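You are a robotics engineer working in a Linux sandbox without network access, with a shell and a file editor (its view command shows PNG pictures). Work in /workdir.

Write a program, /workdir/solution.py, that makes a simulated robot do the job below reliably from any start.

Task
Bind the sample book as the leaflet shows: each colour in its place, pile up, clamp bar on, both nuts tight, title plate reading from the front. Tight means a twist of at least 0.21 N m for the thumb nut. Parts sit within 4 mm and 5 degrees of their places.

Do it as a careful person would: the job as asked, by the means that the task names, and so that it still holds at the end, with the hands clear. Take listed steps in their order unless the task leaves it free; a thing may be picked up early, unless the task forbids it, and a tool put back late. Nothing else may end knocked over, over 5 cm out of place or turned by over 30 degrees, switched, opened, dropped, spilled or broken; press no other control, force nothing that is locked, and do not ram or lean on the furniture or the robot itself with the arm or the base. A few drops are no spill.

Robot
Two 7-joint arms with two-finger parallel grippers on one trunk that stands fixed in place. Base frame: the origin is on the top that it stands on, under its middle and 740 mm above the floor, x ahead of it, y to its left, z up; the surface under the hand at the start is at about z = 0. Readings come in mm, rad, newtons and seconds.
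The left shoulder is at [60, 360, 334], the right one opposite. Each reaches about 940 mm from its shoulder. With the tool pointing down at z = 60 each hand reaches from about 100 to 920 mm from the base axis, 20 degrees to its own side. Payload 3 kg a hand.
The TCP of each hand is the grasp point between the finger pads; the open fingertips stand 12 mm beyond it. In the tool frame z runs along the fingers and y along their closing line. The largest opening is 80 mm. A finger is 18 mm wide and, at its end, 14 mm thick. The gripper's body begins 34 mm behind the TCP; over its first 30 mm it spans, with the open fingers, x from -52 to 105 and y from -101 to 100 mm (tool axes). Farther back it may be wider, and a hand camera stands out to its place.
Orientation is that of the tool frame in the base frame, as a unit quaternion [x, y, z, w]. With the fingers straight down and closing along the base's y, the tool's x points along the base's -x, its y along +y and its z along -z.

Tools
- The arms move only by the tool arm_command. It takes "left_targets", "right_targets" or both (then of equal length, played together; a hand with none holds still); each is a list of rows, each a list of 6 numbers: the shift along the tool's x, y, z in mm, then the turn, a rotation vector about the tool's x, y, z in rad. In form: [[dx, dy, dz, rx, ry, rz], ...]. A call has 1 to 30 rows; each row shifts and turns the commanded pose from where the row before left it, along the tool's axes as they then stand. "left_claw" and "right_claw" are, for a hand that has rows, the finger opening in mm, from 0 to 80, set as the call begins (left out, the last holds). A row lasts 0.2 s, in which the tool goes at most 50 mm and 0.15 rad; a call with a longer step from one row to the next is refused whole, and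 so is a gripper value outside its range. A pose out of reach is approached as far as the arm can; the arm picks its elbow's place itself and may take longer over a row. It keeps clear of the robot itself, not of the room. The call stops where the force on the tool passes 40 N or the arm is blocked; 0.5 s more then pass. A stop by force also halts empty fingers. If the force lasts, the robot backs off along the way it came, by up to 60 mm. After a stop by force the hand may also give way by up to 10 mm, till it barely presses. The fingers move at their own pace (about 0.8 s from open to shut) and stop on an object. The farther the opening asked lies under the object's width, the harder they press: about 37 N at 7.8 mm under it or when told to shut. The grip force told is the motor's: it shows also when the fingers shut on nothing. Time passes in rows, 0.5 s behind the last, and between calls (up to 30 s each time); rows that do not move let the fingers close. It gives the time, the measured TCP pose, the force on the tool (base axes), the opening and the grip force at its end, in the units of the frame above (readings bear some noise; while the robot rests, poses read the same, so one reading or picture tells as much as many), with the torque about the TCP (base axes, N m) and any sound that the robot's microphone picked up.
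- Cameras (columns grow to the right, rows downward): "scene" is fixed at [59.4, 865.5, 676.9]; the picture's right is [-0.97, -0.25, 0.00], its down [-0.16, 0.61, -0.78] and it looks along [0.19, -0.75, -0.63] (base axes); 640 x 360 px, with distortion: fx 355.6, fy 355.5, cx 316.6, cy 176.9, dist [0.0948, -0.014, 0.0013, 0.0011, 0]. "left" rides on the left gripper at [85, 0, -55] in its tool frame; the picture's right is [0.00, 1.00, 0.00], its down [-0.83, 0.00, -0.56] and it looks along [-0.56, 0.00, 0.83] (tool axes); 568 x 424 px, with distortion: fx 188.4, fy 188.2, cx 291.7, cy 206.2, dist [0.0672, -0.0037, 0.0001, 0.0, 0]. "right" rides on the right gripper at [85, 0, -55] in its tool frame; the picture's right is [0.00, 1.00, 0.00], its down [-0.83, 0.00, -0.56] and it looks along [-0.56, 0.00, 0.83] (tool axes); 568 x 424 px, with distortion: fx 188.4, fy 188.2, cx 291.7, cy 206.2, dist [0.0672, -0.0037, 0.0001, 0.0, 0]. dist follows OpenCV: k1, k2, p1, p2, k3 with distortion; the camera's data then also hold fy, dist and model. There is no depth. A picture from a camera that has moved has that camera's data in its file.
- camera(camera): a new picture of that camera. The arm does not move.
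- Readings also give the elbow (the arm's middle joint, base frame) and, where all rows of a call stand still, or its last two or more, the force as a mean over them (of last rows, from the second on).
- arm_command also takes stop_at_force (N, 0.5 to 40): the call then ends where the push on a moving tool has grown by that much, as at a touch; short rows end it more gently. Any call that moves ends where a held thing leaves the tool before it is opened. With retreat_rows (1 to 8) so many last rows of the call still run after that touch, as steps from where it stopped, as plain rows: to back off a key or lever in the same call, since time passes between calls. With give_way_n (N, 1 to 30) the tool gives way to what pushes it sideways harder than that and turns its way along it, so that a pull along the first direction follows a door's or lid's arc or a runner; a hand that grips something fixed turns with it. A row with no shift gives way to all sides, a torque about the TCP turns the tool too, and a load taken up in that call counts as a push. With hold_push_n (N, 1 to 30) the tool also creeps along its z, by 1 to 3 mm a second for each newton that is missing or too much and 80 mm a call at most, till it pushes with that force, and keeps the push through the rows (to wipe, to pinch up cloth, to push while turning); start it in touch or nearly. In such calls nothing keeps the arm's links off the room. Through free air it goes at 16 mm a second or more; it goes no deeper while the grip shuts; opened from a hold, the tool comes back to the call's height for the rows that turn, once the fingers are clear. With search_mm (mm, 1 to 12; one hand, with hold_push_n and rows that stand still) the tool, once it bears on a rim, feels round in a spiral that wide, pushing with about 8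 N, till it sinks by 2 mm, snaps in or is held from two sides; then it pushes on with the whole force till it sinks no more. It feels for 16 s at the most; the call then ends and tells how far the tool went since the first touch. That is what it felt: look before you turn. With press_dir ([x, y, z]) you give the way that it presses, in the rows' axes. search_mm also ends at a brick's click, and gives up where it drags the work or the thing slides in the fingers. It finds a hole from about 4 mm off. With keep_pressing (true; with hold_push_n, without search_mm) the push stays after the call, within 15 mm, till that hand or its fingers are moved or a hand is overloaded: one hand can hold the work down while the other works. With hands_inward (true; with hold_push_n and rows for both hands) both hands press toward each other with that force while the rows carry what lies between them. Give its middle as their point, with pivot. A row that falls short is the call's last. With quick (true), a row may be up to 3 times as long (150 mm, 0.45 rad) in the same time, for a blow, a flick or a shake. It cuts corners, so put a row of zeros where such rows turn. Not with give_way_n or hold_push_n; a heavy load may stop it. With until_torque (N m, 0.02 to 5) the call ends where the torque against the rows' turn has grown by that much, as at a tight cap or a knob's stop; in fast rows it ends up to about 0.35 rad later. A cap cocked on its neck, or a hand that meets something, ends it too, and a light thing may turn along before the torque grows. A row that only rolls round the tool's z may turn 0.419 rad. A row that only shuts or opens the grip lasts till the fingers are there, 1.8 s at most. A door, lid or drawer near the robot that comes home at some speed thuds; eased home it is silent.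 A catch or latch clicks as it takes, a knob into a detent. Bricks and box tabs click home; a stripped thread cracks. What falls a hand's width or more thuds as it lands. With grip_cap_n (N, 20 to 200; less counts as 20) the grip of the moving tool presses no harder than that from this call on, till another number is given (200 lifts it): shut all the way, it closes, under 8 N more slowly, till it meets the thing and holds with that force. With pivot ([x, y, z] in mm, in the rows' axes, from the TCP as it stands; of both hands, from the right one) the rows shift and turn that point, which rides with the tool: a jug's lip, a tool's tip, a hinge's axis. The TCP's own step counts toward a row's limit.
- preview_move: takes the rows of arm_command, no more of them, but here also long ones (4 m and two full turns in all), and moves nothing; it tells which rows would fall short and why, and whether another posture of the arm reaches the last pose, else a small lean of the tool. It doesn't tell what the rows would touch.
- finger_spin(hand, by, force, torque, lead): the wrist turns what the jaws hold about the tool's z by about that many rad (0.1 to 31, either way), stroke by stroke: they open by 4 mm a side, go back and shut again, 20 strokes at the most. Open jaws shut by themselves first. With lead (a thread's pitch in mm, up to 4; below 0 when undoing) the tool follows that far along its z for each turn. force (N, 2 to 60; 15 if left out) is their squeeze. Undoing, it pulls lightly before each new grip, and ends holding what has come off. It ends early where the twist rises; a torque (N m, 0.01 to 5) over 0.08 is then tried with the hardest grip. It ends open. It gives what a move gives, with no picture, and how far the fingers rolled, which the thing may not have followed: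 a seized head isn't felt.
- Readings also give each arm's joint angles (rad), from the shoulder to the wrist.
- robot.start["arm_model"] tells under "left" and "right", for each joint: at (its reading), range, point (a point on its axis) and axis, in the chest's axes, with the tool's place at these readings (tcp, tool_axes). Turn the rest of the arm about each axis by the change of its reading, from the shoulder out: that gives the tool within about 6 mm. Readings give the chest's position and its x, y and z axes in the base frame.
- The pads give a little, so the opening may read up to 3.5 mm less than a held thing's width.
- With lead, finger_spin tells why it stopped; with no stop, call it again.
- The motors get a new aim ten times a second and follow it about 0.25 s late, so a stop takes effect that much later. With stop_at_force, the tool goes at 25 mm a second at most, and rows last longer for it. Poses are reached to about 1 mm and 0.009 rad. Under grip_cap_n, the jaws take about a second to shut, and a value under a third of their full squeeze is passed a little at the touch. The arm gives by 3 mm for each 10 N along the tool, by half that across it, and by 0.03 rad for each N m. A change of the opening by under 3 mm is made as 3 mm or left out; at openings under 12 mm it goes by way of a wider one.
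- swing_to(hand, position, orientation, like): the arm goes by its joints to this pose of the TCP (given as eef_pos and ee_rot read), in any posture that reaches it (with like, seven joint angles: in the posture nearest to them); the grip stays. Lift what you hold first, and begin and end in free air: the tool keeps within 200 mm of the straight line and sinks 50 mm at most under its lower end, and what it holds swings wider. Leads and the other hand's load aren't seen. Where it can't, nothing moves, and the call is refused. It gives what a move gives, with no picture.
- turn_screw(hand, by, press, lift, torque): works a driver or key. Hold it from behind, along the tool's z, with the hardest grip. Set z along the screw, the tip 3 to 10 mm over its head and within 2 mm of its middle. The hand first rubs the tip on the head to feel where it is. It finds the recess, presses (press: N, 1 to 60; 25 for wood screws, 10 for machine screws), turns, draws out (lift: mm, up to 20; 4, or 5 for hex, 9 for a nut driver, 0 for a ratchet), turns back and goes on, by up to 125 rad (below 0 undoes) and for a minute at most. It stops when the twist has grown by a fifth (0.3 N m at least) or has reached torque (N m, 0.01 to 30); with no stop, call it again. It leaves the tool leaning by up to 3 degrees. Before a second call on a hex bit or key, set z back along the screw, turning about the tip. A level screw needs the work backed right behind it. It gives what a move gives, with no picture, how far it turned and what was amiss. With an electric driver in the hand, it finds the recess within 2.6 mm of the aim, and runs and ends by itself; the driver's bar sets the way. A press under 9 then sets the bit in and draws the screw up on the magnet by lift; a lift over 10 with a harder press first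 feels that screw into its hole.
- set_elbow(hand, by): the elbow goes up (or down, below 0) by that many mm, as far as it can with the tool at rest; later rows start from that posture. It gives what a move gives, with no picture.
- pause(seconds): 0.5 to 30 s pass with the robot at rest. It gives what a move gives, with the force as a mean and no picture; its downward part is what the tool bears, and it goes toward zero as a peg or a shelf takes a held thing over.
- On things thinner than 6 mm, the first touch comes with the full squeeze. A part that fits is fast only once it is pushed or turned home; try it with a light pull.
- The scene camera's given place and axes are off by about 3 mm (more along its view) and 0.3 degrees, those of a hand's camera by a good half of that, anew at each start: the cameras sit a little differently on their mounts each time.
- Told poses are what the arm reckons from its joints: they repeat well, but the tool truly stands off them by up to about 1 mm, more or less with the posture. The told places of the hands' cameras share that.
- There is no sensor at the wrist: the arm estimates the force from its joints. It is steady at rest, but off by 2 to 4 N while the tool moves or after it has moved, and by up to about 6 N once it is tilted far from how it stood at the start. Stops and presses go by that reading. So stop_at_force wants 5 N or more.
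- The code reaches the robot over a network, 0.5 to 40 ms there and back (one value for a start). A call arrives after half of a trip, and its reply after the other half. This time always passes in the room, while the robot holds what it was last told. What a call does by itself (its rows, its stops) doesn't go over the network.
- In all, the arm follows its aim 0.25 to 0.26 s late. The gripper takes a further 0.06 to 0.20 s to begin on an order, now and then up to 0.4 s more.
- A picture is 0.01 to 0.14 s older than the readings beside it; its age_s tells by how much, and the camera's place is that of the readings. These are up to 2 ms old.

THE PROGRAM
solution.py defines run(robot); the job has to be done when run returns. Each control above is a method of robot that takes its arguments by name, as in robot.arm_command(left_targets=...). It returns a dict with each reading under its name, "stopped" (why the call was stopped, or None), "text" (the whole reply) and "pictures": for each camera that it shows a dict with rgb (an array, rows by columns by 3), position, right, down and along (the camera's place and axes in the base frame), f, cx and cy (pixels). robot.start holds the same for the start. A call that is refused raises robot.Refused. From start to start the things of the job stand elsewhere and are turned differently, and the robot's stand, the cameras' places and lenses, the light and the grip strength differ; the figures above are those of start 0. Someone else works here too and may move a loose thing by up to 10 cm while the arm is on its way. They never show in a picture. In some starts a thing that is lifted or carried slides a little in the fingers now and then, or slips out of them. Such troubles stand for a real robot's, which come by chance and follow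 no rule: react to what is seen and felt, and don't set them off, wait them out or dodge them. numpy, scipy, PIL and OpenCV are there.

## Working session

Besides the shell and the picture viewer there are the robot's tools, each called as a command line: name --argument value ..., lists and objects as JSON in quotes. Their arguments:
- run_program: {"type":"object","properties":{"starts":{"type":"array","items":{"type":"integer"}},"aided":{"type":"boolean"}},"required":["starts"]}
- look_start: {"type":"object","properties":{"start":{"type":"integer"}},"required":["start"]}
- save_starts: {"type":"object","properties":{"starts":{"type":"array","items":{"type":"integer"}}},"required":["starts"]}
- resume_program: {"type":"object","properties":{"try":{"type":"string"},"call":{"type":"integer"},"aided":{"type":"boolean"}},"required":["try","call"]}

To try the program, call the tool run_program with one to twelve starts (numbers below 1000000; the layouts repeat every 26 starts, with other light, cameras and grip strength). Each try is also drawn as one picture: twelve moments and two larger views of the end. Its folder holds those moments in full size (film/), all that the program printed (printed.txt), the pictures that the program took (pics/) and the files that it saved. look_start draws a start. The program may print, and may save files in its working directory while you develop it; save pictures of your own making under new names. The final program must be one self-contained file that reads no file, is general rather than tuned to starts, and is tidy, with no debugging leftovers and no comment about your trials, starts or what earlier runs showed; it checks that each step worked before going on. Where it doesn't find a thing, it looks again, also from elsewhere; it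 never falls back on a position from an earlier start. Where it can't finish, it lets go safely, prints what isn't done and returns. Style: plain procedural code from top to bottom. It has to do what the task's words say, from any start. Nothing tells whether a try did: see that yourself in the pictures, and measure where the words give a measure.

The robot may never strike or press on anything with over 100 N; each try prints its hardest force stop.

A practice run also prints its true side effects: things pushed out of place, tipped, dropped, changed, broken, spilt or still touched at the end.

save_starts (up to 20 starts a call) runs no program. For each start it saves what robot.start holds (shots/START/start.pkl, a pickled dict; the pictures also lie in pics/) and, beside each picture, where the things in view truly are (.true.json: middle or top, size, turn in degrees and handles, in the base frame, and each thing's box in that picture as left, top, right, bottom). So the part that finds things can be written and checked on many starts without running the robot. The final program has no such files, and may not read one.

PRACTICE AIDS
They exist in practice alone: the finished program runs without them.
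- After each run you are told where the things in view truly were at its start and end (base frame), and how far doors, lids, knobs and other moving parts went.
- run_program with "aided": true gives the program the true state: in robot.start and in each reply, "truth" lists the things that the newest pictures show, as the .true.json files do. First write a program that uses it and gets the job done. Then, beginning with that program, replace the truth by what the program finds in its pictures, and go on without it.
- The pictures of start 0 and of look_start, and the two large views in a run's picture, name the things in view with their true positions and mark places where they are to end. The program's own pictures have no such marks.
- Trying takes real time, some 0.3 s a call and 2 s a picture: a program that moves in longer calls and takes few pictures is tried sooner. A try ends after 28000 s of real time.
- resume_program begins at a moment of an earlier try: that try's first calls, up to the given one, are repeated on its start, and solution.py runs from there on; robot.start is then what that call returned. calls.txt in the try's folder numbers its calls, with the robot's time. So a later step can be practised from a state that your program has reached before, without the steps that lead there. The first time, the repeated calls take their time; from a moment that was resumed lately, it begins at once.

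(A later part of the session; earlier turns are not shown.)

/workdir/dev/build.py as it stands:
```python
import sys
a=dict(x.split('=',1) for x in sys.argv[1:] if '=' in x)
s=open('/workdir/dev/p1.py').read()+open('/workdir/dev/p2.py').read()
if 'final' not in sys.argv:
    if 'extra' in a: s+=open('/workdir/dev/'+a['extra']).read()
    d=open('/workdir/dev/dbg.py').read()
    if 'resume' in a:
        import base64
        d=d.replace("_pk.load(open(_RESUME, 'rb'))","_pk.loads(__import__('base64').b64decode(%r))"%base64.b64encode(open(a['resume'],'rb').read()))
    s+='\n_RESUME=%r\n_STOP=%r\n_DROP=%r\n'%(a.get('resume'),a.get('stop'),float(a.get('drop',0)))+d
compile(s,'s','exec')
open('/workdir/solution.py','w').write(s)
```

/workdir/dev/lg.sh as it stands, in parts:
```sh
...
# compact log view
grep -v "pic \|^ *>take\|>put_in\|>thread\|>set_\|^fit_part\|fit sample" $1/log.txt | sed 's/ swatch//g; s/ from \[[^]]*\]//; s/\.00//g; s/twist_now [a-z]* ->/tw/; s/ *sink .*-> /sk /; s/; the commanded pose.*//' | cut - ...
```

run_program --starts '[57,61,67,68,69,73,74,77,80,58,63,75]' --aided true

```text
start 57: the program ran to its end; ended at 1718 s after 1177 calls; force stops 0; side effects: none; picture: runs/027_start57/film.png
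truly, at the start (base frame, mm): grey swatch middle [381.0, -119.0, 5.0], turned -81.0 degrees; brown swatch middle [403.0, 205.0, 5.0], turned -95.0 degrees; red swatch middle [459.0, 302.0, 5.0], turned -86.0 degrees; blue swatch middle [339.0, -225.0, 5.0], turned -75.0 degrees; beige swatch middle [592.0, -254.0, 5.0], turned -107.0 degrees; orange swatch middle [375.0, 419.0, 5.0], turned -127.0 degrees; green swatch middle [214.0, -120.0, 5.0], turned -93.0 degrees; purple swatch middle [257.0, 375.0, 5.0], turned -166.0 degrees; black swatch middle [132.0, 184.0, 5.0], turned -158.0 degrees; yellow swatch middle [134.0, 14.0, 5.0], turned -46.0 degrees; title plate middle [262.0, -374.0, 7.0], turned 179.0 degrees; thumb nut middle [337.0, 281.0, 8.0], turned 83.0 degrees; thumb nut middle [213.0, -283.0, 8.0], turned -163.0 degrees; leaflet middle [626.0, 33.0, 133.0], turned -90.0 degrees; sample board middle [340.0, 35.0, 39.0], turned -90.0 degrees
truly, at the end (base frame, mm): grey swatch middle [360.0, 77.0, 15.0], turned -90.0 degrees; brown swatch middle [360.0, -8.0, 16.0], turned -90.0 degrees; red swatch middle [369.0, 78.0, 24.0], turned -90.0 degrees; blue swatch middle [369.0, -8.0, 24.0], turned -90.0 degrees; beige swatch middle [381.0, 77.0, 33.0], turned -90.0 degrees; orange swatch middle [380.0, -8.0, 33.0], turned -90.0 degrees; green swatch middle [392.0, 78.0, 42.0], turned -90.0 degrees; purple swatch middle [392.0, -8.0, 42.0], turned -90.0 degrees; black swatch middle [403.0, 78.0, 51.0], turned -90.0 degrees; yellow swatch middle [402.0, -8.0, 51.0], turned -90.0 degrees; clamp bar middle [427.0, 34.0, 61.0], turned -90.0 degrees; title plate middle [253.0, 35.0, 18.0], turned -90.0 degrees; thumb nut middle [427.0, 92.0, 73.0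], turned 153.0 degrees; thumb nut middle [427.0, -22.0, 73.0], turned -133.0 degrees; blue packet middle [130.0, 848.0, 9.0], turned -88.0 degrees
Not done: second nut did not come tight.

start 61: the program ran to its end; ended at 1493 s after 858 calls; force stops 0; side effects: none; picture: runs/027_start61/film.png
truly, at the start (base frame, mm): grey swatch middle [430.0, -87.0, 5.0], turned -87.0 degrees; brown swatch middle [404.0, 248.0, 5.0], turned -100.0 degrees; red swatch middle [438.0, 342.0, 5.0], turned -85.0 degrees; blue swatch middle [424.0, -170.0, 5.0], turned -92.0 degrees; beige swatch middle [563.0, -321.0, 5.0], turned 5.0 degrees; orange swatch middle [469.0, 461.0, 5.0], turned -62.0 degrees; green swatch middle [179.0, -224.0, 5.0], turned 60.0 degrees; purple swatch middle [198.0, 341.0, 5.0], turned -23.0 degrees; black swatch middle [293.0, 477.0, 5.0], turned 117.0 degrees; clamp bar middle [274.0, 582.0, 5.0], turned 172.0 degrees; title plate middle [304.0, -346.0, 7.0], turned -68.0 degrees; thumb nut middle [276.0, 305.0, 8.0], turned -172.0 degrees; thumb nut middle [385.0, -235.0, 8.0], turned 0.0 degrees; leaflet middle [629.0, 85.0, 133.0], turned -90.0 degrees; sample board middle [340.0, 85.0, 39.0], turned -90.0 degrees
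truly, at the end (base frame, mm): grey swatch middle [361.0, 128.0, 16.0], turned -90.0 degrees; brown swatch middle [361.0, 43.0, 15.0], turned -90.0 degrees; red swatch middle [372.0, 128.0, 25.0], turned -90.0 degrees; blue swatch middle [371.0, 43.0, 24.0], turned -91.0 degrees; beige swatch middle [383.0, 128.0, 34.0], turned -90.0 degrees; orange swatch middle [382.0, 43.0, 33.0], turned -91.0 degrees; green swatch middle [394.0, 127.0, 43.0], turned -90.0 degrees; purple swatch middle [393.0, 43.0, 42.0], turned -92.0 degrees; black swatch middle [403.0, 129.0, 52.0], turned -90.0 degrees; yellow swatch middle [405.0, 44.0, 51.0], turned -91.0 degrees; clamp bar middle [329.0, -9.0, 34.0], turned 89.0 degrees; title plate middle [304.0, -346.0, 7.0], turned -68.0 degrees; thumb nut middle [276.0, 305.0, 8.0], turned -172.0 degrees; thumb nut middle [385.0, -235.0, 8.0], turned 0.0 degrees; green packet middle [220.0, 898.0, 9.0], turned -93.0 degrees; pink tin middle [310.0, 898.0, 9.0], turned -90.0 degrees
Not done: clamp bar is not in; first nut is not in; second nut is not in; title plate is not in.

start 67: the program ran to its end; ended at 1324 s after 954 calls; force stops 0; side effects: none; picture: runs/027_start67/film.png
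truly, at the start (base frame, mm): grey swatch middle [396.0, -80.0, 5.0], turned -99.0 degrees; brown swatch middle [331.0, 282.0, 5.0], turned -83.0 degrees; red swatch middle [317.0, 586.0, 5.0], turned 98.0 degrees; blue swatch middle [436.0, -169.0, 5.0], turned -87.0 degrees; beige swatch middle [601.0, -316.0, 5.0], turned -122.0 degrees; orange swatch middle [544.0, 496.0, 5.0], turned 20.0 degrees; green swatch middle [200.0, -246.0, 5.0], turned -89.0 degrees; purple swatch middle [539.0, 315.0, 5.0], turned -83.0 degrees; black swatch middle [127.0, 145.0, 5.0], turned 125.0 degrees; yellow swatch middle [131.0, -39.0, 5.0], turned 87.0 degrees; clamp bar middle [350.0, 510.0, 5.0], turned 0.0 degrees; title plate middle [246.0, -379.0, 7.0], turned -73.0 degrees; thumb nut middle [265.0, 410.0, 8.0], turned 51.0 degrees; thumb nut middle [332.0, -182.0, 8.0], turned 109.0 degrees; leaflet middle [623.0, 43.0, 133.0], turned -91.0 degrees; sample board middle [340.0, 85.0, 39.0], turned -90.0 degrees
truly, at the end (base frame, mm): grey swatch middle [359.0, 131.0, 16.0], turned -95.0 degrees; brown swatch middle [350.0, 46.0, 16.0], turned -96.0 degrees; red swatch middle [370.0, 130.0, 24.0], turned -95.0 degrees; blue swatch middle [362.0, 46.0, 24.0], turned -96.0 degrees; beige swatch middle [381.0, 129.0, 33.0], turned -95.0 degrees; orange swatch middle [373.0, 45.0, 33.0], turned -96.0 degrees; green swatch middle [391.0, 128.0, 42.0], turned -95.0 degrees; purple swatch middle [383.0, 44.0, 42.0], turned -96.0 degrees; black swatch middle [403.0, 128.0, 51.0], turned -96.0 degrees; yellow swatch middle [394.0, 42.0, 51.0], turned -96.0 degrees; clamp bar middle [423.0, 83.0, 61.0], turned -96.0 degrees; title plate middle [249.0, 100.0, 18.0],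 turned -95.0 degrees; thumb nut middle [417.0, 26.0, 73.0], turned -22.0 degrees; thumb nut middle [428.0, 139.0, 73.0], turned 14.0 degrees; green packet middle [220.0, 898.0, 9.0], turned -93.0 degrees; pink tin middle [310.0, 898.0, 9.0], turned -90.0 degrees
The sample book is bound.

start 68: the program ran to its end; ended at 1269 s after 997 calls; force stops 0; side effects: none; picture: runs/027_start68/film.png
truly, at the start (base frame, mm): grey swatch middle [380.0, -80.0, 5.0], turned -95.0 degrees; brown swatch middle [432.0, 259.0, 5.0], turned -88.0 degrees; red swatch middle [397.0, 342.0, 5.0], turned -82.0 degrees; blue swatch middle [425.0, -164.0, 5.0], turned -87.0 degrees; beige swatch middle [519.0, -326.0, 5.0], turned -109.0 degrees; orange swatch middle [360.0, 432.0, 5.0], turned -99.0 degrees; purple swatch middle [196.0, 481.0, 5.0], turned 93.0 degrees; black swatch middle [265.0, 246.0, 5.0], turned 66.0 degrees; yellow swatch middle [194.0, -272.0, 5.0], turned 13.0 degrees; clamp bar middle [359.0, 549.0, 5.0], turned 26.0 degrees; title plate middle [338.0, -353.0, 7.0], turned -73.0 degrees; thumb nut middle [262.0, 380.0, 8.0], turned -148.0 degrees; thumb nut middle [386.0, -234.0, 8.0], turned -30.0 degrees; leaflet middle [629.0, 85.0, 133.0], turned -90.0 degrees; sample board middle [340.0, 85.0, 39.0], turned -90.0 degrees
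truly, at the end (base frame, mm): grey swatch middle [362.0, 129.0, 16.0], turned -90.0 degrees; brown swatch middle [363.0, 44.0, 16.0], turned -89.0 degrees; red swatch middle [372.0, 129.0, 24.0], turned -90.0 degrees; blue swatch middle [374.0, 44.0, 24.0], turned -90.0 degrees; beige swatch middle [383.0, 129.0, 33.0], turned -90.0 degrees; orange swatch middle [384.0, 44.0, 33.0], turned -90.0 degrees; green swatch middle [394.0, 130.0, 42.0], turned -89.0 degrees; purple swatch middle [395.0, 43.0, 42.0], turned -90.0 degrees; black swatch middle [405.0, 130.0, 51.0], turned -89.0 degrees; yellow swatch middle [406.0, 43.0, 51.0], turned -90.0 degrees; clamp bar middle [430.0, 86.0, 61.0], turned -90.0 degrees; title plate middle [256.0, 85.0, 18.0], turned -89.0 degrees; thumb nut middle [430.0, 144.0, 73.0], turned 136.0 degrees; thumb nut middle [430.0, 30.0, 73.0], turned -85.0 degrees; green packet middle [220.0, 898.0, 9.0], turned -93.0 degrees; pink tin middle [310.0, 898.0, 9.0], turned -90.0 degrees
truly, parts that move: kit box inner wall turns from 90 (shut) to 0 (open) degrees: -0 at the start, -0 to -0 on the way, -0 at the end
The sample book is bound.

start 69: the program ran to its end; ended at 2849 s after 2026 calls; force stops 0; side effects: none; picture: runs/027_start69/film.png
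truly, at the start (base frame, mm): grey swatch middle [385.0, -56.0, 5.0], turned -90.0 degrees; brown swatch middle [395.0, 232.0, 5.0], turned -96.0 degrees; red swatch middle [412.0, 341.0, 5.0], turned 92.0 degrees; blue swatch middle [426.0, -134.0, 5.0], turned -90.0 degrees; beige swatch middle [563.0, -260.0, 5.0], turned 136.0 degrees; orange swatch middle [225.0, 443.0, 5.0], turned 82.0 degrees; green swatch middle [107.0, -177.0, 5.0], turned -20.0 degrees; purple swatch middle [558.0, 442.0, 5.0], turned 116.0 degrees; black swatch middle [223.0, 274.0, 5.0], turned -154.0 degrees; yellow swatch middle [244.0, -96.0, 5.0], turned 17.0 degrees; clamp bar middle [374.0, 612.0, 5.0], turned 2.0 degrees; title plate middle [383.0, -358.0, 7.0], turned -9.0 degrees; thumb nut middle [379.0, 438.0, 8.0], turned -105.0 degrees; thumb nut middle [345.0, -276.0, 8.0], turned 111.0 degrees; leaflet middle [621.0, 88.0, 133.0], turned -90.0 degrees; sample board middle [340.0, 85.0, 39.0], turned -90.0 degrees
truly, at the end (base frame, mm): grey swatch middle [385.0, 153.0, 16.0], turned -97.0 degrees; brown swatch middle [375.0, 69.0, 16.0], turned -98.0 degrees; red swatch middle [397.0, 151.0, 24.0], turned -97.0 degrees; blue swatch middle [385.0, 67.0, 24.0], turned -98.0 degrees; beige swatch middle [407.0, 150.0, 33.0], turned -98.0 degrees; orange swatch middle [395.0, 66.0, 33.0], turned -98.0 degrees; green swatch middle [418.0, 148.0, 42.0], turned -98.0 degrees; purple swatch middle [406.0, 65.0, 42.0], turned -98.0 degrees; black swatch middle [429.0, 147.0, 51.0], turned -98.0 degrees; yellow swatch middle [417.0, 63.0, 51.0], turned -98.0 degrees; clamp bar middle [447.0, 103.0, 61.0], turned -98.0 degrees; title plate middle [379.0, 275.0, 7.0],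 turned -91.0 degrees; thumb nut middle [440.0, 45.0, 73.0], turned -175.0 degrees; thumb nut middle [455.0, 158.0, 73.0], turned 130.0 degrees; green packet middle [220.0, 898.0, 9.0], turned -93.0 degrees; pink tin middle [310.0, 898.0, 9.0], turned -90.0 degrees
truly, parts that move: kit box inner wall turns from 90 (shut) to 0 (open) degrees: -0 at the start, -0 to -0 on the way, -0 at the end
Not done: second nut did not come tight; title plate is not in.

start 73: the program ran to its end; ended at 1462 s after 978 calls; force stops 0; side effects: none; picture: runs/027_start73/film.png
truly, at the start (base frame, mm): grey swatch middle [386.0, -10.0, 5.0], turned -61.0 degrees; brown swatch middle [385.0, 347.0, 5.0], turned -96.0 degrees; red swatch middle [438.0, 440.0, 5.0], turned -90.0 degrees; blue swatch middle [635.0, -148.0, 5.0], turned -124.0 degrees; beige swatch middle [450.0, -294.0, 5.0], turned 107.0 degrees; orange swatch middle [456.0, 545.0, 5.0], turned -59.0 degrees; green swatch middle [220.0, -171.0, 5.0], turned -163.0 degrees; purple swatch middle [230.0, 385.0, 5.0], turned -163.0 degrees; black swatch middle [324.0, 528.0, 5.0], turned -60.0 degrees; yellow swatch middle [172.0, 29.0, 5.0], turned -23.0 degrees; clamp bar middle [397.0, 723.0, 5.0], turned -97.0 degrees; title plate middle [375.0, -201.0, 7.0], turned -6.0 degrees; thumb nut middle [224.0, 523.0, 8.0], turned 87.0 degrees; thumb nut middle [316.0, -119.0, 8.0], turned -141.0 degrees; leaflet middle [629.0, 185.0, 133.0], turned -90.0 degrees; sample board middle [340.0, 185.0, 39.0], turned -90.0 degrees
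truly, at the end (base frame, mm): grey swatch middle [362.0, 232.0, 16.0], turned -92.0 degrees; brown swatch middle [360.0, 147.0, 16.0], turned -93.0 degrees; red swatch middle [374.0, 232.0, 24.0], turned -92.0 degrees; blue swatch middle [370.0, 145.0, 24.0], turned -93.0 degrees; beige swatch middle [385.0, 231.0, 33.0], turned -92.0 degrees; orange swatch middle [381.0, 145.0, 33.0], turned -93.0 degrees; green swatch middle [395.0, 230.0, 42.0], turned -93.0 degrees; purple swatch middle [391.0, 145.0, 42.0], turned -93.0 degrees; black swatch middle [406.0, 230.0, 51.0], turned -93.0 degrees; yellow swatch middle [403.0, 145.0, 51.0], turned -93.0 degrees; clamp bar middle [428.0, 187.0, 61.0], turned 87.0 degrees; title plate middle [254.0, 194.0, 18.0], turned -92.0 degrees; thumb nut middle [431.0, 243.0, 73.0], turned 2.0 degrees; thumb nut middle [426.0, 129.0, 73.0], turned 166.0 degrees
The sample book is bound.

start 74: the program ran to its end; ended at 1617 s after 1020 calls; force stops 0; side effects: none; picture: runs/027_start74/film.png
truly, at the start (base frame, mm): grey swatch middle [371.0, -64.0, 5.0], turned -90.0 degrees; brown swatch middle [427.0, 247.0, 5.0], turned -87.0 degrees; red swatch middle [420.0, 353.0, 5.0], turned 69.0 degrees; blue swatch middle [378.0, -138.0, 5.0], turned -89.0 degrees; beige swatch middle [343.0, -359.0, 5.0], turned -109.0 degrees; orange swatch middle [484.0, 530.0, 5.0], turned 173.0 degrees; green swatch middle [210.0, -242.0, 5.0], turned 62.0 degrees; black swatch middle [151.0, 176.0, 5.0], turned -79.0 degrees; yellow swatch middle [106.0, 57.0, 5.0], turned -155.0 degrees; clamp bar middle [336.0, 487.0, 5.0], turned 2.0 degrees; title plate middle [467.0, -384.0, 7.0], turned -60.0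 degrees; thumb nut middle [248.0, 335.0, 8.0], turned -169.0 degrees; thumb nut middle [272.0, -124.0, 8.0], turned -176.0 degrees; leaflet middle [625.0, 69.0, 133.0], turned -90.0 degrees; sample board middle [340.0, 85.0, 39.0], turned -90.0 degrees
truly, at the end (base frame, mm): grey swatch middle [360.0, 128.0, 15.0], turned -91.0 degrees; brown swatch middle [359.0, 42.0, 16.0], turned -90.0 degrees; red swatch middle [372.0, 127.0, 24.0], turned -90.0 degrees; blue swatch middle [371.0, 41.0, 24.0], turned -90.0 degrees; beige swatch middle [382.0, 127.0, 33.0], turned -90.0 degrees; orange swatch middle [381.0, 41.0, 33.0], turned -91.0 degrees; green swatch middle [393.0, 127.0, 42.0], turned -91.0 degrees; purple swatch middle [393.0, 42.0, 42.0], turned -91.0 degrees; black swatch middle [404.0, 127.0, 51.0], turned -91.0 degrees; yellow swatch middle [403.0, 41.0, 51.0], turned -91.0 degrees; clamp bar middle [428.0, 83.0, 61.0], turned -91.0 degrees; title plate middle [467.0, -384.0, 7.0], turned -60.0 degrees; thumb nut middle [427.0, 27.0, 73.0], turned 116.0 degrees; thumb nut middle [182.0, 90.0, 13.0], turned -105.0 degrees; green packet middle [220.0, 898.0, 9.0], turned -93.0 degrees; pink tin middle [310.0, 898.0, 9.0], turned -90.0 degrees
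Not done: second nut is not in; title plate is not in.

start 77: the program ran to its end; ended at 1469 s after 868 calls; force stops 0; side effects: none; picture: runs/027_start77/film.png
truly, at the start (base frame, mm): grey swatch middle [413.0, 27.0, 5.0], turned -80.0 degrees; brown swatch middle [400.0, 407.0, 5.0], turned -87.0 degrees; red swatch middle [618.0, 482.0, 5.0], turned -71.0 degrees; blue swatch middle [463.0, -129.0, 5.0], turned 81.0 degrees; beige swatch middle [561.0, -245.0, 5.0], turned 79.0 degrees; orange swatch middle [440.0, 601.0, 5.0], turned 98.0 degrees; green swatch middle [155.0, -86.0, 5.0], turned -67.0 degrees; black swatch middle [194.0, 353.0, 5.0], turned -78.0 degrees; yellow swatch middle [103.0, 94.0, 5.0], turned 137.0 degrees; clamp bar middle [451.0, 708.0, 5.0], turned -165.0 degrees; title plate middle [290.0, -208.0, 7.0], turned -58.0 degrees; thumb nut middle [287.0, 585.0, 8.0], turned 150.0 degrees; thumb nut middle [338.0, -77.0, 8.0], turned 70.0 degrees; leaflet middle [629.0, 185.0, 133.0], turned -90.0 degrees; sample board middle [340.0, 185.0, 39.0], turned -90.0 degrees
truly, at the end (base frame, mm): grey swatch middle [360.0, 228.0, 15.0], turned -90.0 degrees; brown swatch middle [361.0, 143.0, 15.0], turned -90.0 degrees; red swatch middle [371.0, 228.0, 24.0], turned -90.0 degrees; blue swatch middle [371.0, 141.0, 24.0], turned -89.0 degrees; beige swatch middle [383.0, 228.0, 33.0], turned -90.0 degrees; orange swatch middle [382.0, 142.0, 33.0], turned -89.0 degrees; green swatch middle [393.0, 229.0, 42.0], turned -90.0 degrees; purple swatch middle [394.0, 142.0, 42.0], turned -90.0 degrees; black swatch middle [405.0, 228.0, 51.0], turned -90.0 degrees; yellow swatch middle [405.0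, 143.0, 51.0], turned -91.0 degrees; clamp bar middle [312.0, 226.0, 34.0], turned 90.0 degrees; title plate middle [290.0, -208.0, 7.0], turned -58.0 degrees; thumb nut middle [287.0, 585.0, 8.0], turned 150.0 degrees; thumb nut middle [338.0, -77.0, 8.0], turned 70.0 degrees; green packet middle [220.0, 998.0, 9.0], turned -93.0 degrees; pink tin middle [310.0, 998.0, 9.0], turned -90.0 degrees
Not done: clamp bar is not in; first nut is not in; second nut is not in; title plate is not in.

start 80: the program ran to its end; ended at 1637 s after 971 calls; force stops 0; side effects: none; picture: runs/027_start80/film.png
truly, at the start (base frame, mm): grey swatch middle [415.0, 18.0, 5.0], turned -97.0 degrees; brown swatch middle [419.0, 344.0, 5.0], turned -85.0 degrees; red swatch middle [425.0, 447.0, 5.0], turned -70.0 degrees; blue swatch middle [397.0, -72.0, 5.0], turned -86.0 degrees; beige swatch middle [566.0, -93.0, 5.0], turned -93.0 degrees; orange swatch middle [444.0, 574.0, 5.0], turned -138.0 degrees; green swatch middle [306.0, -169.0, 5.0], turned 126.0 degrees; purple swatch middle [201.0, 450.0, 5.0], turned 85.0 degrees; black swatch middle [113.0, 161.0, 5.0], turned -65.0 degrees; yellow swatch middle [178.0, -7.0, 5.0], turned -64.0 degrees; clamp bar middle [298.0, 702.0, 5.0], turned 170.0 degrees; thumb nut middle [198.0, 551.0, 8.0], turned -95.0 degrees; thumb nut middle [292.0, -51.0, 8.0], turned -77.0 degrees; leaflet middle [623.0, 175.0, 133.0], turned -90.0 degrees; sample board middle [340.0, 185.0, 39.0], turned -90.0 degrees
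truly, at the end (base frame, mm): grey swatch middle [360.0, 227.0, 16.0], turned -91.0 degrees; brown swatch middle [359.0, 142.0, 16.0], turned -90.0 degrees; red swatch middle [371.0, 228.0, 25.0], turned -90.0 degrees; blue swatch middle [370.0, 142.0, 25.0], turned -90.0 degrees; beige swatch middle [381.0, 227.0, 34.0], turned -91.0 degrees; orange swatch middle [382.0, 143.0, 34.0], turned -91.0 degrees; green swatch middle [392.0, 228.0, 43.0], turned -90.0 degrees; purple swatch middle [393.0, 141.0, 43.0], turned -90.0 degrees; black swatch middle [404.0, 228.0, 52.0], turned -90.0 degrees; yellow swatch middle [402.0, 141.0, 52.0], turned -91.0 degrees; clamp bar middle [288.0, 206.0, 25.0], turned 90.0 degrees; title plate middle [319.0, -273.0, 7.0], turned 172.0 degrees; thumb nut middle [198.0, 551.0, 8.0], turned -95.0 degrees; thumb nut middle [292.0, -51.0, 8.0], turned -77.0 degrees; green packet middle [220.0, 998.0, 9.0], turned -93.0 degrees
truly, parts that move: kit box inner wall turns from 90 (shut) to 0 (open) degrees: -0 at the start, -0 to -0 on the way, -0 at the end; kit box wall top turns from 90 (shut) to 0 (open) degrees: -0 at the start, -0 to -0 on the way, -0 at the end
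Not done: clamp bar is not in; first nut is not in; second nut is not in; title plate is not in.

start 58: the program ran to its end; ended at 2610 s after 1624 calls; force stops 0; side effects: none; picture: runs/027_start58/film.png
truly, at the start (base frame, mm): grey swatch middle [431.0, -79.0, 5.0], turned -86.0 degrees; brown swatch middle [398.0, 240.0, 5.0], turned -92.0 degrees; red swatch middle [450.0, 366.0, 5.0], turned -109.0 degrees; blue swatch middle [387.0, -176.0, 5.0], turned -105.0 degrees; beige swatch middle [610.0, -245.0, 5.0], turned -71.0 degrees; orange swatch middle [624.0, 476.0, 5.0], turned -105.0 degrees; purple swatch middle [135.0, 234.0, 5.0], turned -176.0 degrees; yellow swatch middle [237.0, -91.0, 5.0], turned -15.0 degrees; clamp bar middle [342.0, 514.0, 5.0], turned -1.0 degrees; title plate middle [352.0, -404.0, 7.0], turned -78.0 degrees; thumb nut middle [337.0, 415.0, 8.0], turned 148.0 degrees; thumb nut middle [361.0, -279.0, 8.0], turned 18.0 degrees; leaflet middle [629.0, 85.0, 133.0], turned -90.0 degrees; sample board middle [340.0, 85.0, 39.0], turned -90.0 degrees
truly, at the end (base frame, mm): grey swatch middle [363.0, 126.0, 15.0], turned -89.0 degrees; brown swatch middle [365.0, 41.0, 16.0], turned -89.0 degrees; red swatch middle [374.0, 127.0, 24.0], turned -89.0 degrees; blue swatch middle [376.0, 40.0, 25.0], turned -89.0 degrees; beige swatch middle [385.0, 127.0, 33.0], turned -89.0 degrees; orange swatch middle [387.0, 41.0, 33.0], turned -89.0 degrees; green swatch middle [396.0, 127.0, 42.0], turned -89.0 degrees; purple swatch middle [398.0, 41.0, 42.0], turned -89.0 degrees; black swatch middle [407.0, 127.0, 51.0], turned -89.0 degrees; yellow swatch middle [408.0, 41.0, 51.0], turned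 -89.0 degrees; clamp bar middle [432.0, 84.0, 61.0], turned -89.0 degrees; title plate middle [258.0, 83.0, 18.0], turned -89.0 degrees; thumb nut middle [432.0, 27.0, 73.0], turned -160.0 degrees; thumb nut middle [431.0, 140.0, 73.0], turned 17.0 degrees
truly, parts that move: kit box inner wall turns from 90 (shut) to 0 (open) degrees: -0 at the start, -0 to -0 on the way, -0 at the end
Not done: second nut did not come tight.

start 63: the program ran to its end; ended at 1464 s after 954 calls; force stops 0; side effects: none; picture: runs/027_start63/film.png
truly, at the start (base frame, mm): grey swatch middle [371.0, -118.0, 5.0], turned -93.0 degrees; brown swatch middle [353.0, 194.0, 5.0], turned -97.0 degrees; red swatch middle [382.0, 299.0, 5.0], turned -76.0 degrees; blue swatch middle [334.0, -228.0, 5.0], turned -96.0 degrees; beige swatch middle [519.0, -315.0, 5.0], turned -42.0 degrees; orange swatch middle [483.0, 466.0, 5.0], turned -101.0 degrees; green swatch middle [194.0, -265.0, 5.0], turned 156.0 degrees; purple swatch middle [109.0, 175.0, 5.0], turned -138.0 degrees; black swatch middle [106.0, 39.0, 5.0], turned -69.0 degrees; yellow swatch middle [125.0, -116.0, 5.0], turned -79.0 degrees; clamp bar middle [342.0, 516.0, 5.0], turned -85.0 degrees; title plate middle [218.0, -439.0, 7.0], turned -124.0 degrees; thumb nut middle [349.0, 382.0, 8.0], turned 103.0 degrees; thumb nut middle [342.0, -304.0, 8.0], turned 139.0 degrees; leaflet middle [575.0, 40.0, 133.0], turned -90.0 degrees; sample board middle [290.0, 35.0, 39.0], turned -90.0 degrees
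truly, at the end (base frame, mm): grey swatch middle [310.0, 79.0, 15.0], turned -91.0 degrees; brown swatch middle [310.0, -7.0, 16.0], turned -91.0 degrees; red swatch middle [322.0, 78.0, 24.0], turned -91.0 degrees; blue swatch middle [320.0, -8.0, 24.0], turned -91.0 degrees; beige swatch middle [332.0, 78.0, 33.0], turned -91.0 degrees; orange swatch middle [331.0, -7.0, 33.0], turned -91.0 degrees; green swatch middle [343.0, 78.0, 42.0], turned -91.0 degrees; purple swatch middle [343.0, -7.0, 42.0], turned -92.0 degrees; black swatch middle [354.0, 78.0, 51.0], turned -91.0 degrees; yellow swatch middle [353.0, -7.0, 51.0], turned -92.0 degrees; clamp bar middle [378.0, 35.0, 61.0], turned 89.0 degrees; title plate middle [218.0, -439.0, 7.0], turned -124.0 degrees; thumb nut middle [377.0, -22.0, 73.0], turned 75.0 degrees; thumb nut middle [344.0, -309.0, 10.0], turned 125.0 degrees
truly, parts that move: kit box inner wall turns from 90 (shut) to 0 (open) degrees: -0 at the start, -0 to -0 on the way, -0 at the end
Not done: second nut is not in; title plate is not in.

start 75: the program ran to its end; ended at 2397 s after 1673 calls; force stops 5, the hardest at 40 N; side effects: none; picture: runs/027_start75/film.png
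truly, at the start (base frame, mm): grey swatch middle [412.0, -81.0, 5.0], turned -102.0 degrees; brown swatch middle [375.0, 249.0, 5.0], turned 101.0 degrees; red swatch middle [401.0, 357.0, 5.0], turned -78.0 degrees; blue swatch middle [546.0, -197.0, 5.0], turned -83.0 degrees; beige swatch middle [454.0, -427.0, 5.0], turned 57.0 degrees; orange swatch middle [644.0, 451.0, 5.0], turned -132.0 degrees; green swatch middle [213.0, -297.0, 5.0], turned 117.0 degrees; purple swatch middle [159.0, 449.0, 5.0], turned 10.0 degrees; black swatch middle [89.0, 138.0, 5.0], turned -160.0 degrees; yellow swatch middle [116.0, -48.0, 5.0], turned 100.0 degrees; clamp bar middle [370.0, 584.0, 5.0], turned -64.0 degrees; title plate middle [362.0, -334.0, 7.0], turned 5.0 degrees; thumb nut middle [284.0, 402.0, 8.0], turned -124.0 degrees; thumb nut middle [378.0, -250.0, 8.0], turned -126.0 degrees; leaflet middle [625.0, 76.0, 133.0], turned -90.0 degrees; sample board middle [340.0, 85.0, 39.0], turned -90.0 degrees
truly, at the end (base frame, mm): grey swatch middle [227.0, -62.0, 15.0], turned -44.0 degrees; brown swatch middle [288.0, -122.0, 16.0], turned -45.0 degrees; red swatch middle [234.0, -55.0, 24.0], turned -44.0 degrees; blue swatch middle [297.0, -115.0, 24.0], turned -45.0 degrees; beige swatch middle [241.0, -47.0, 33.0], turned -44.0 degrees; orange swatch middle [304.0, -106.0, 33.0], turned -45.0 degrees; green swatch middle [249.0, -40.0, 42.0], turned -44.0 degrees; purple swatch middle [311.0, -98.0, 42.0], turned -45.0 degrees; black swatch middle [257.0, -32.0, 51.0], turned -44.0 degrees; yellow swatch middle [319.0, -90.0, 51.0], turned -45.0 degrees; clamp bar middle [305.0, -45.0, 61.0], turned 136.0 degrees; title plate middle [362.0,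 -334.0, 7.0], turned 5.0 degrees; thumb nut middle [385.0, 411.0, 8.0], turned -143.0 degrees; thumb nut middle [346.0, -84.0, 73.0], turned -132.0 degrees; green packet middle [220.0, 898.0, 9.0], turned -93.0 degrees; pink tin middle [310.0, 898.0, 9.0], turned -90.0 degrees
truly, parts that move: kit box inner wall turns from 90 (shut) to 0 (open) degrees: -0 at the start, -0 to -0 on the way, -0 at the end
Not done: second nut is not in; title plate is not in.
```

```bash
cd /workdir; cp dev/p1.py dev/p1_027.bak; cp dev/p2.py dev/p2_027.bak; python3 dev/build.py final; for s in 57 58 61 63 67 68 69 73 74 75 77 80; do echo "== $s"; grep -c "INJECTED" runs/027_start$s/log.txt; grep "^>fit_part\|cpu" runs/027_start$s/log.txt | sed 's/>fit_part //; s/ swatch//' | tr '\n' ';'; echo; done
```

```text
== 57
6
brown #63;grey #91;blue #118;red #142;orange #166;beige #194;purple #235;green #285;yellow #393;black #415;clamp bar #442;first nut #501;second nut #657;title plate #1086;cpu 179.63;
== 58
3
brown #63;grey #85;blue #128;red #153;orange #180;beige #203;purple #227;green #316;yellow #354;black #379;clamp bar #401;first nut #521;second nut #1170;title plate #1579;cpu 382.45;
== 61
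2
brown #63;grey #85;blue #147;red #169;orange #196;beige #223;purple #273;green #336;yellow #363;black #395;clamp bar #508;cpu 297.87;
== 63
0
brown #63;grey #88;blue #112;red #135;orange #160;beige #195;purple #224;green #255;yellow #286;black #314;clamp bar #341;first nut #367;second nut #529;cpu 104.60;
== 67
0
brown #63;grey #86;blue #113;red #135;orange #171;beige #196;purple #226;green #252;yellow #299;black #345;clamp bar #370;first nut #398;second nut #599;title plate #861;cpu 68.95;
== 68
0
brown #63;grey #90;blue #117;red #139;orange #163;beige #188;purple #230;green #279;yellow #310;black #349;clamp bar #377;first nut #403;second nut #484;title plate #961;cpu 74.90;
== 69
6
brown #63;grey #94;blue #133;red #158;orange #216;beige #288;purple #353;green #376;yellow #423;black #527;clamp bar #595;first nut #622;second nut #1019;title plate #1427;cpu 223.67;
== 73
2
brown #63;grey #86;blue #113;red #165;orange #190;beige #250;purple #286;green #328;yellow #356;black #409;clamp bar #438;first nut #460;second nut #682;title plate #911;cpu 94.71;
== 74
2
brown #63;grey #85;blue #109;red #136;orange #173;beige #198;purple #222;green #248;yellow #274;black #321;clamp bar #373;first nut #401;second nut #626;cpu 269.63;
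== 75
1
brown #63;grey #96;blue #126;red #356;orange #384;beige #407;purple #441;green #484;yellow #509;black #539;clamp bar #564;first nut #592;second nut #1074;cpu 269.55;
== 77
4
brown #63;grey #94;blue #122;red #146;orange #227;beige #280;purple #320;green #372;yellow #422;black #446;clamp bar #480;cpu 212.61;
== 80
5
brown #63;grey #88;blue #113;red #223;orange #346;beige #394;purple #419;green #473;yellow #503;black #556;clamp bar #578;cpu 291.27;
```

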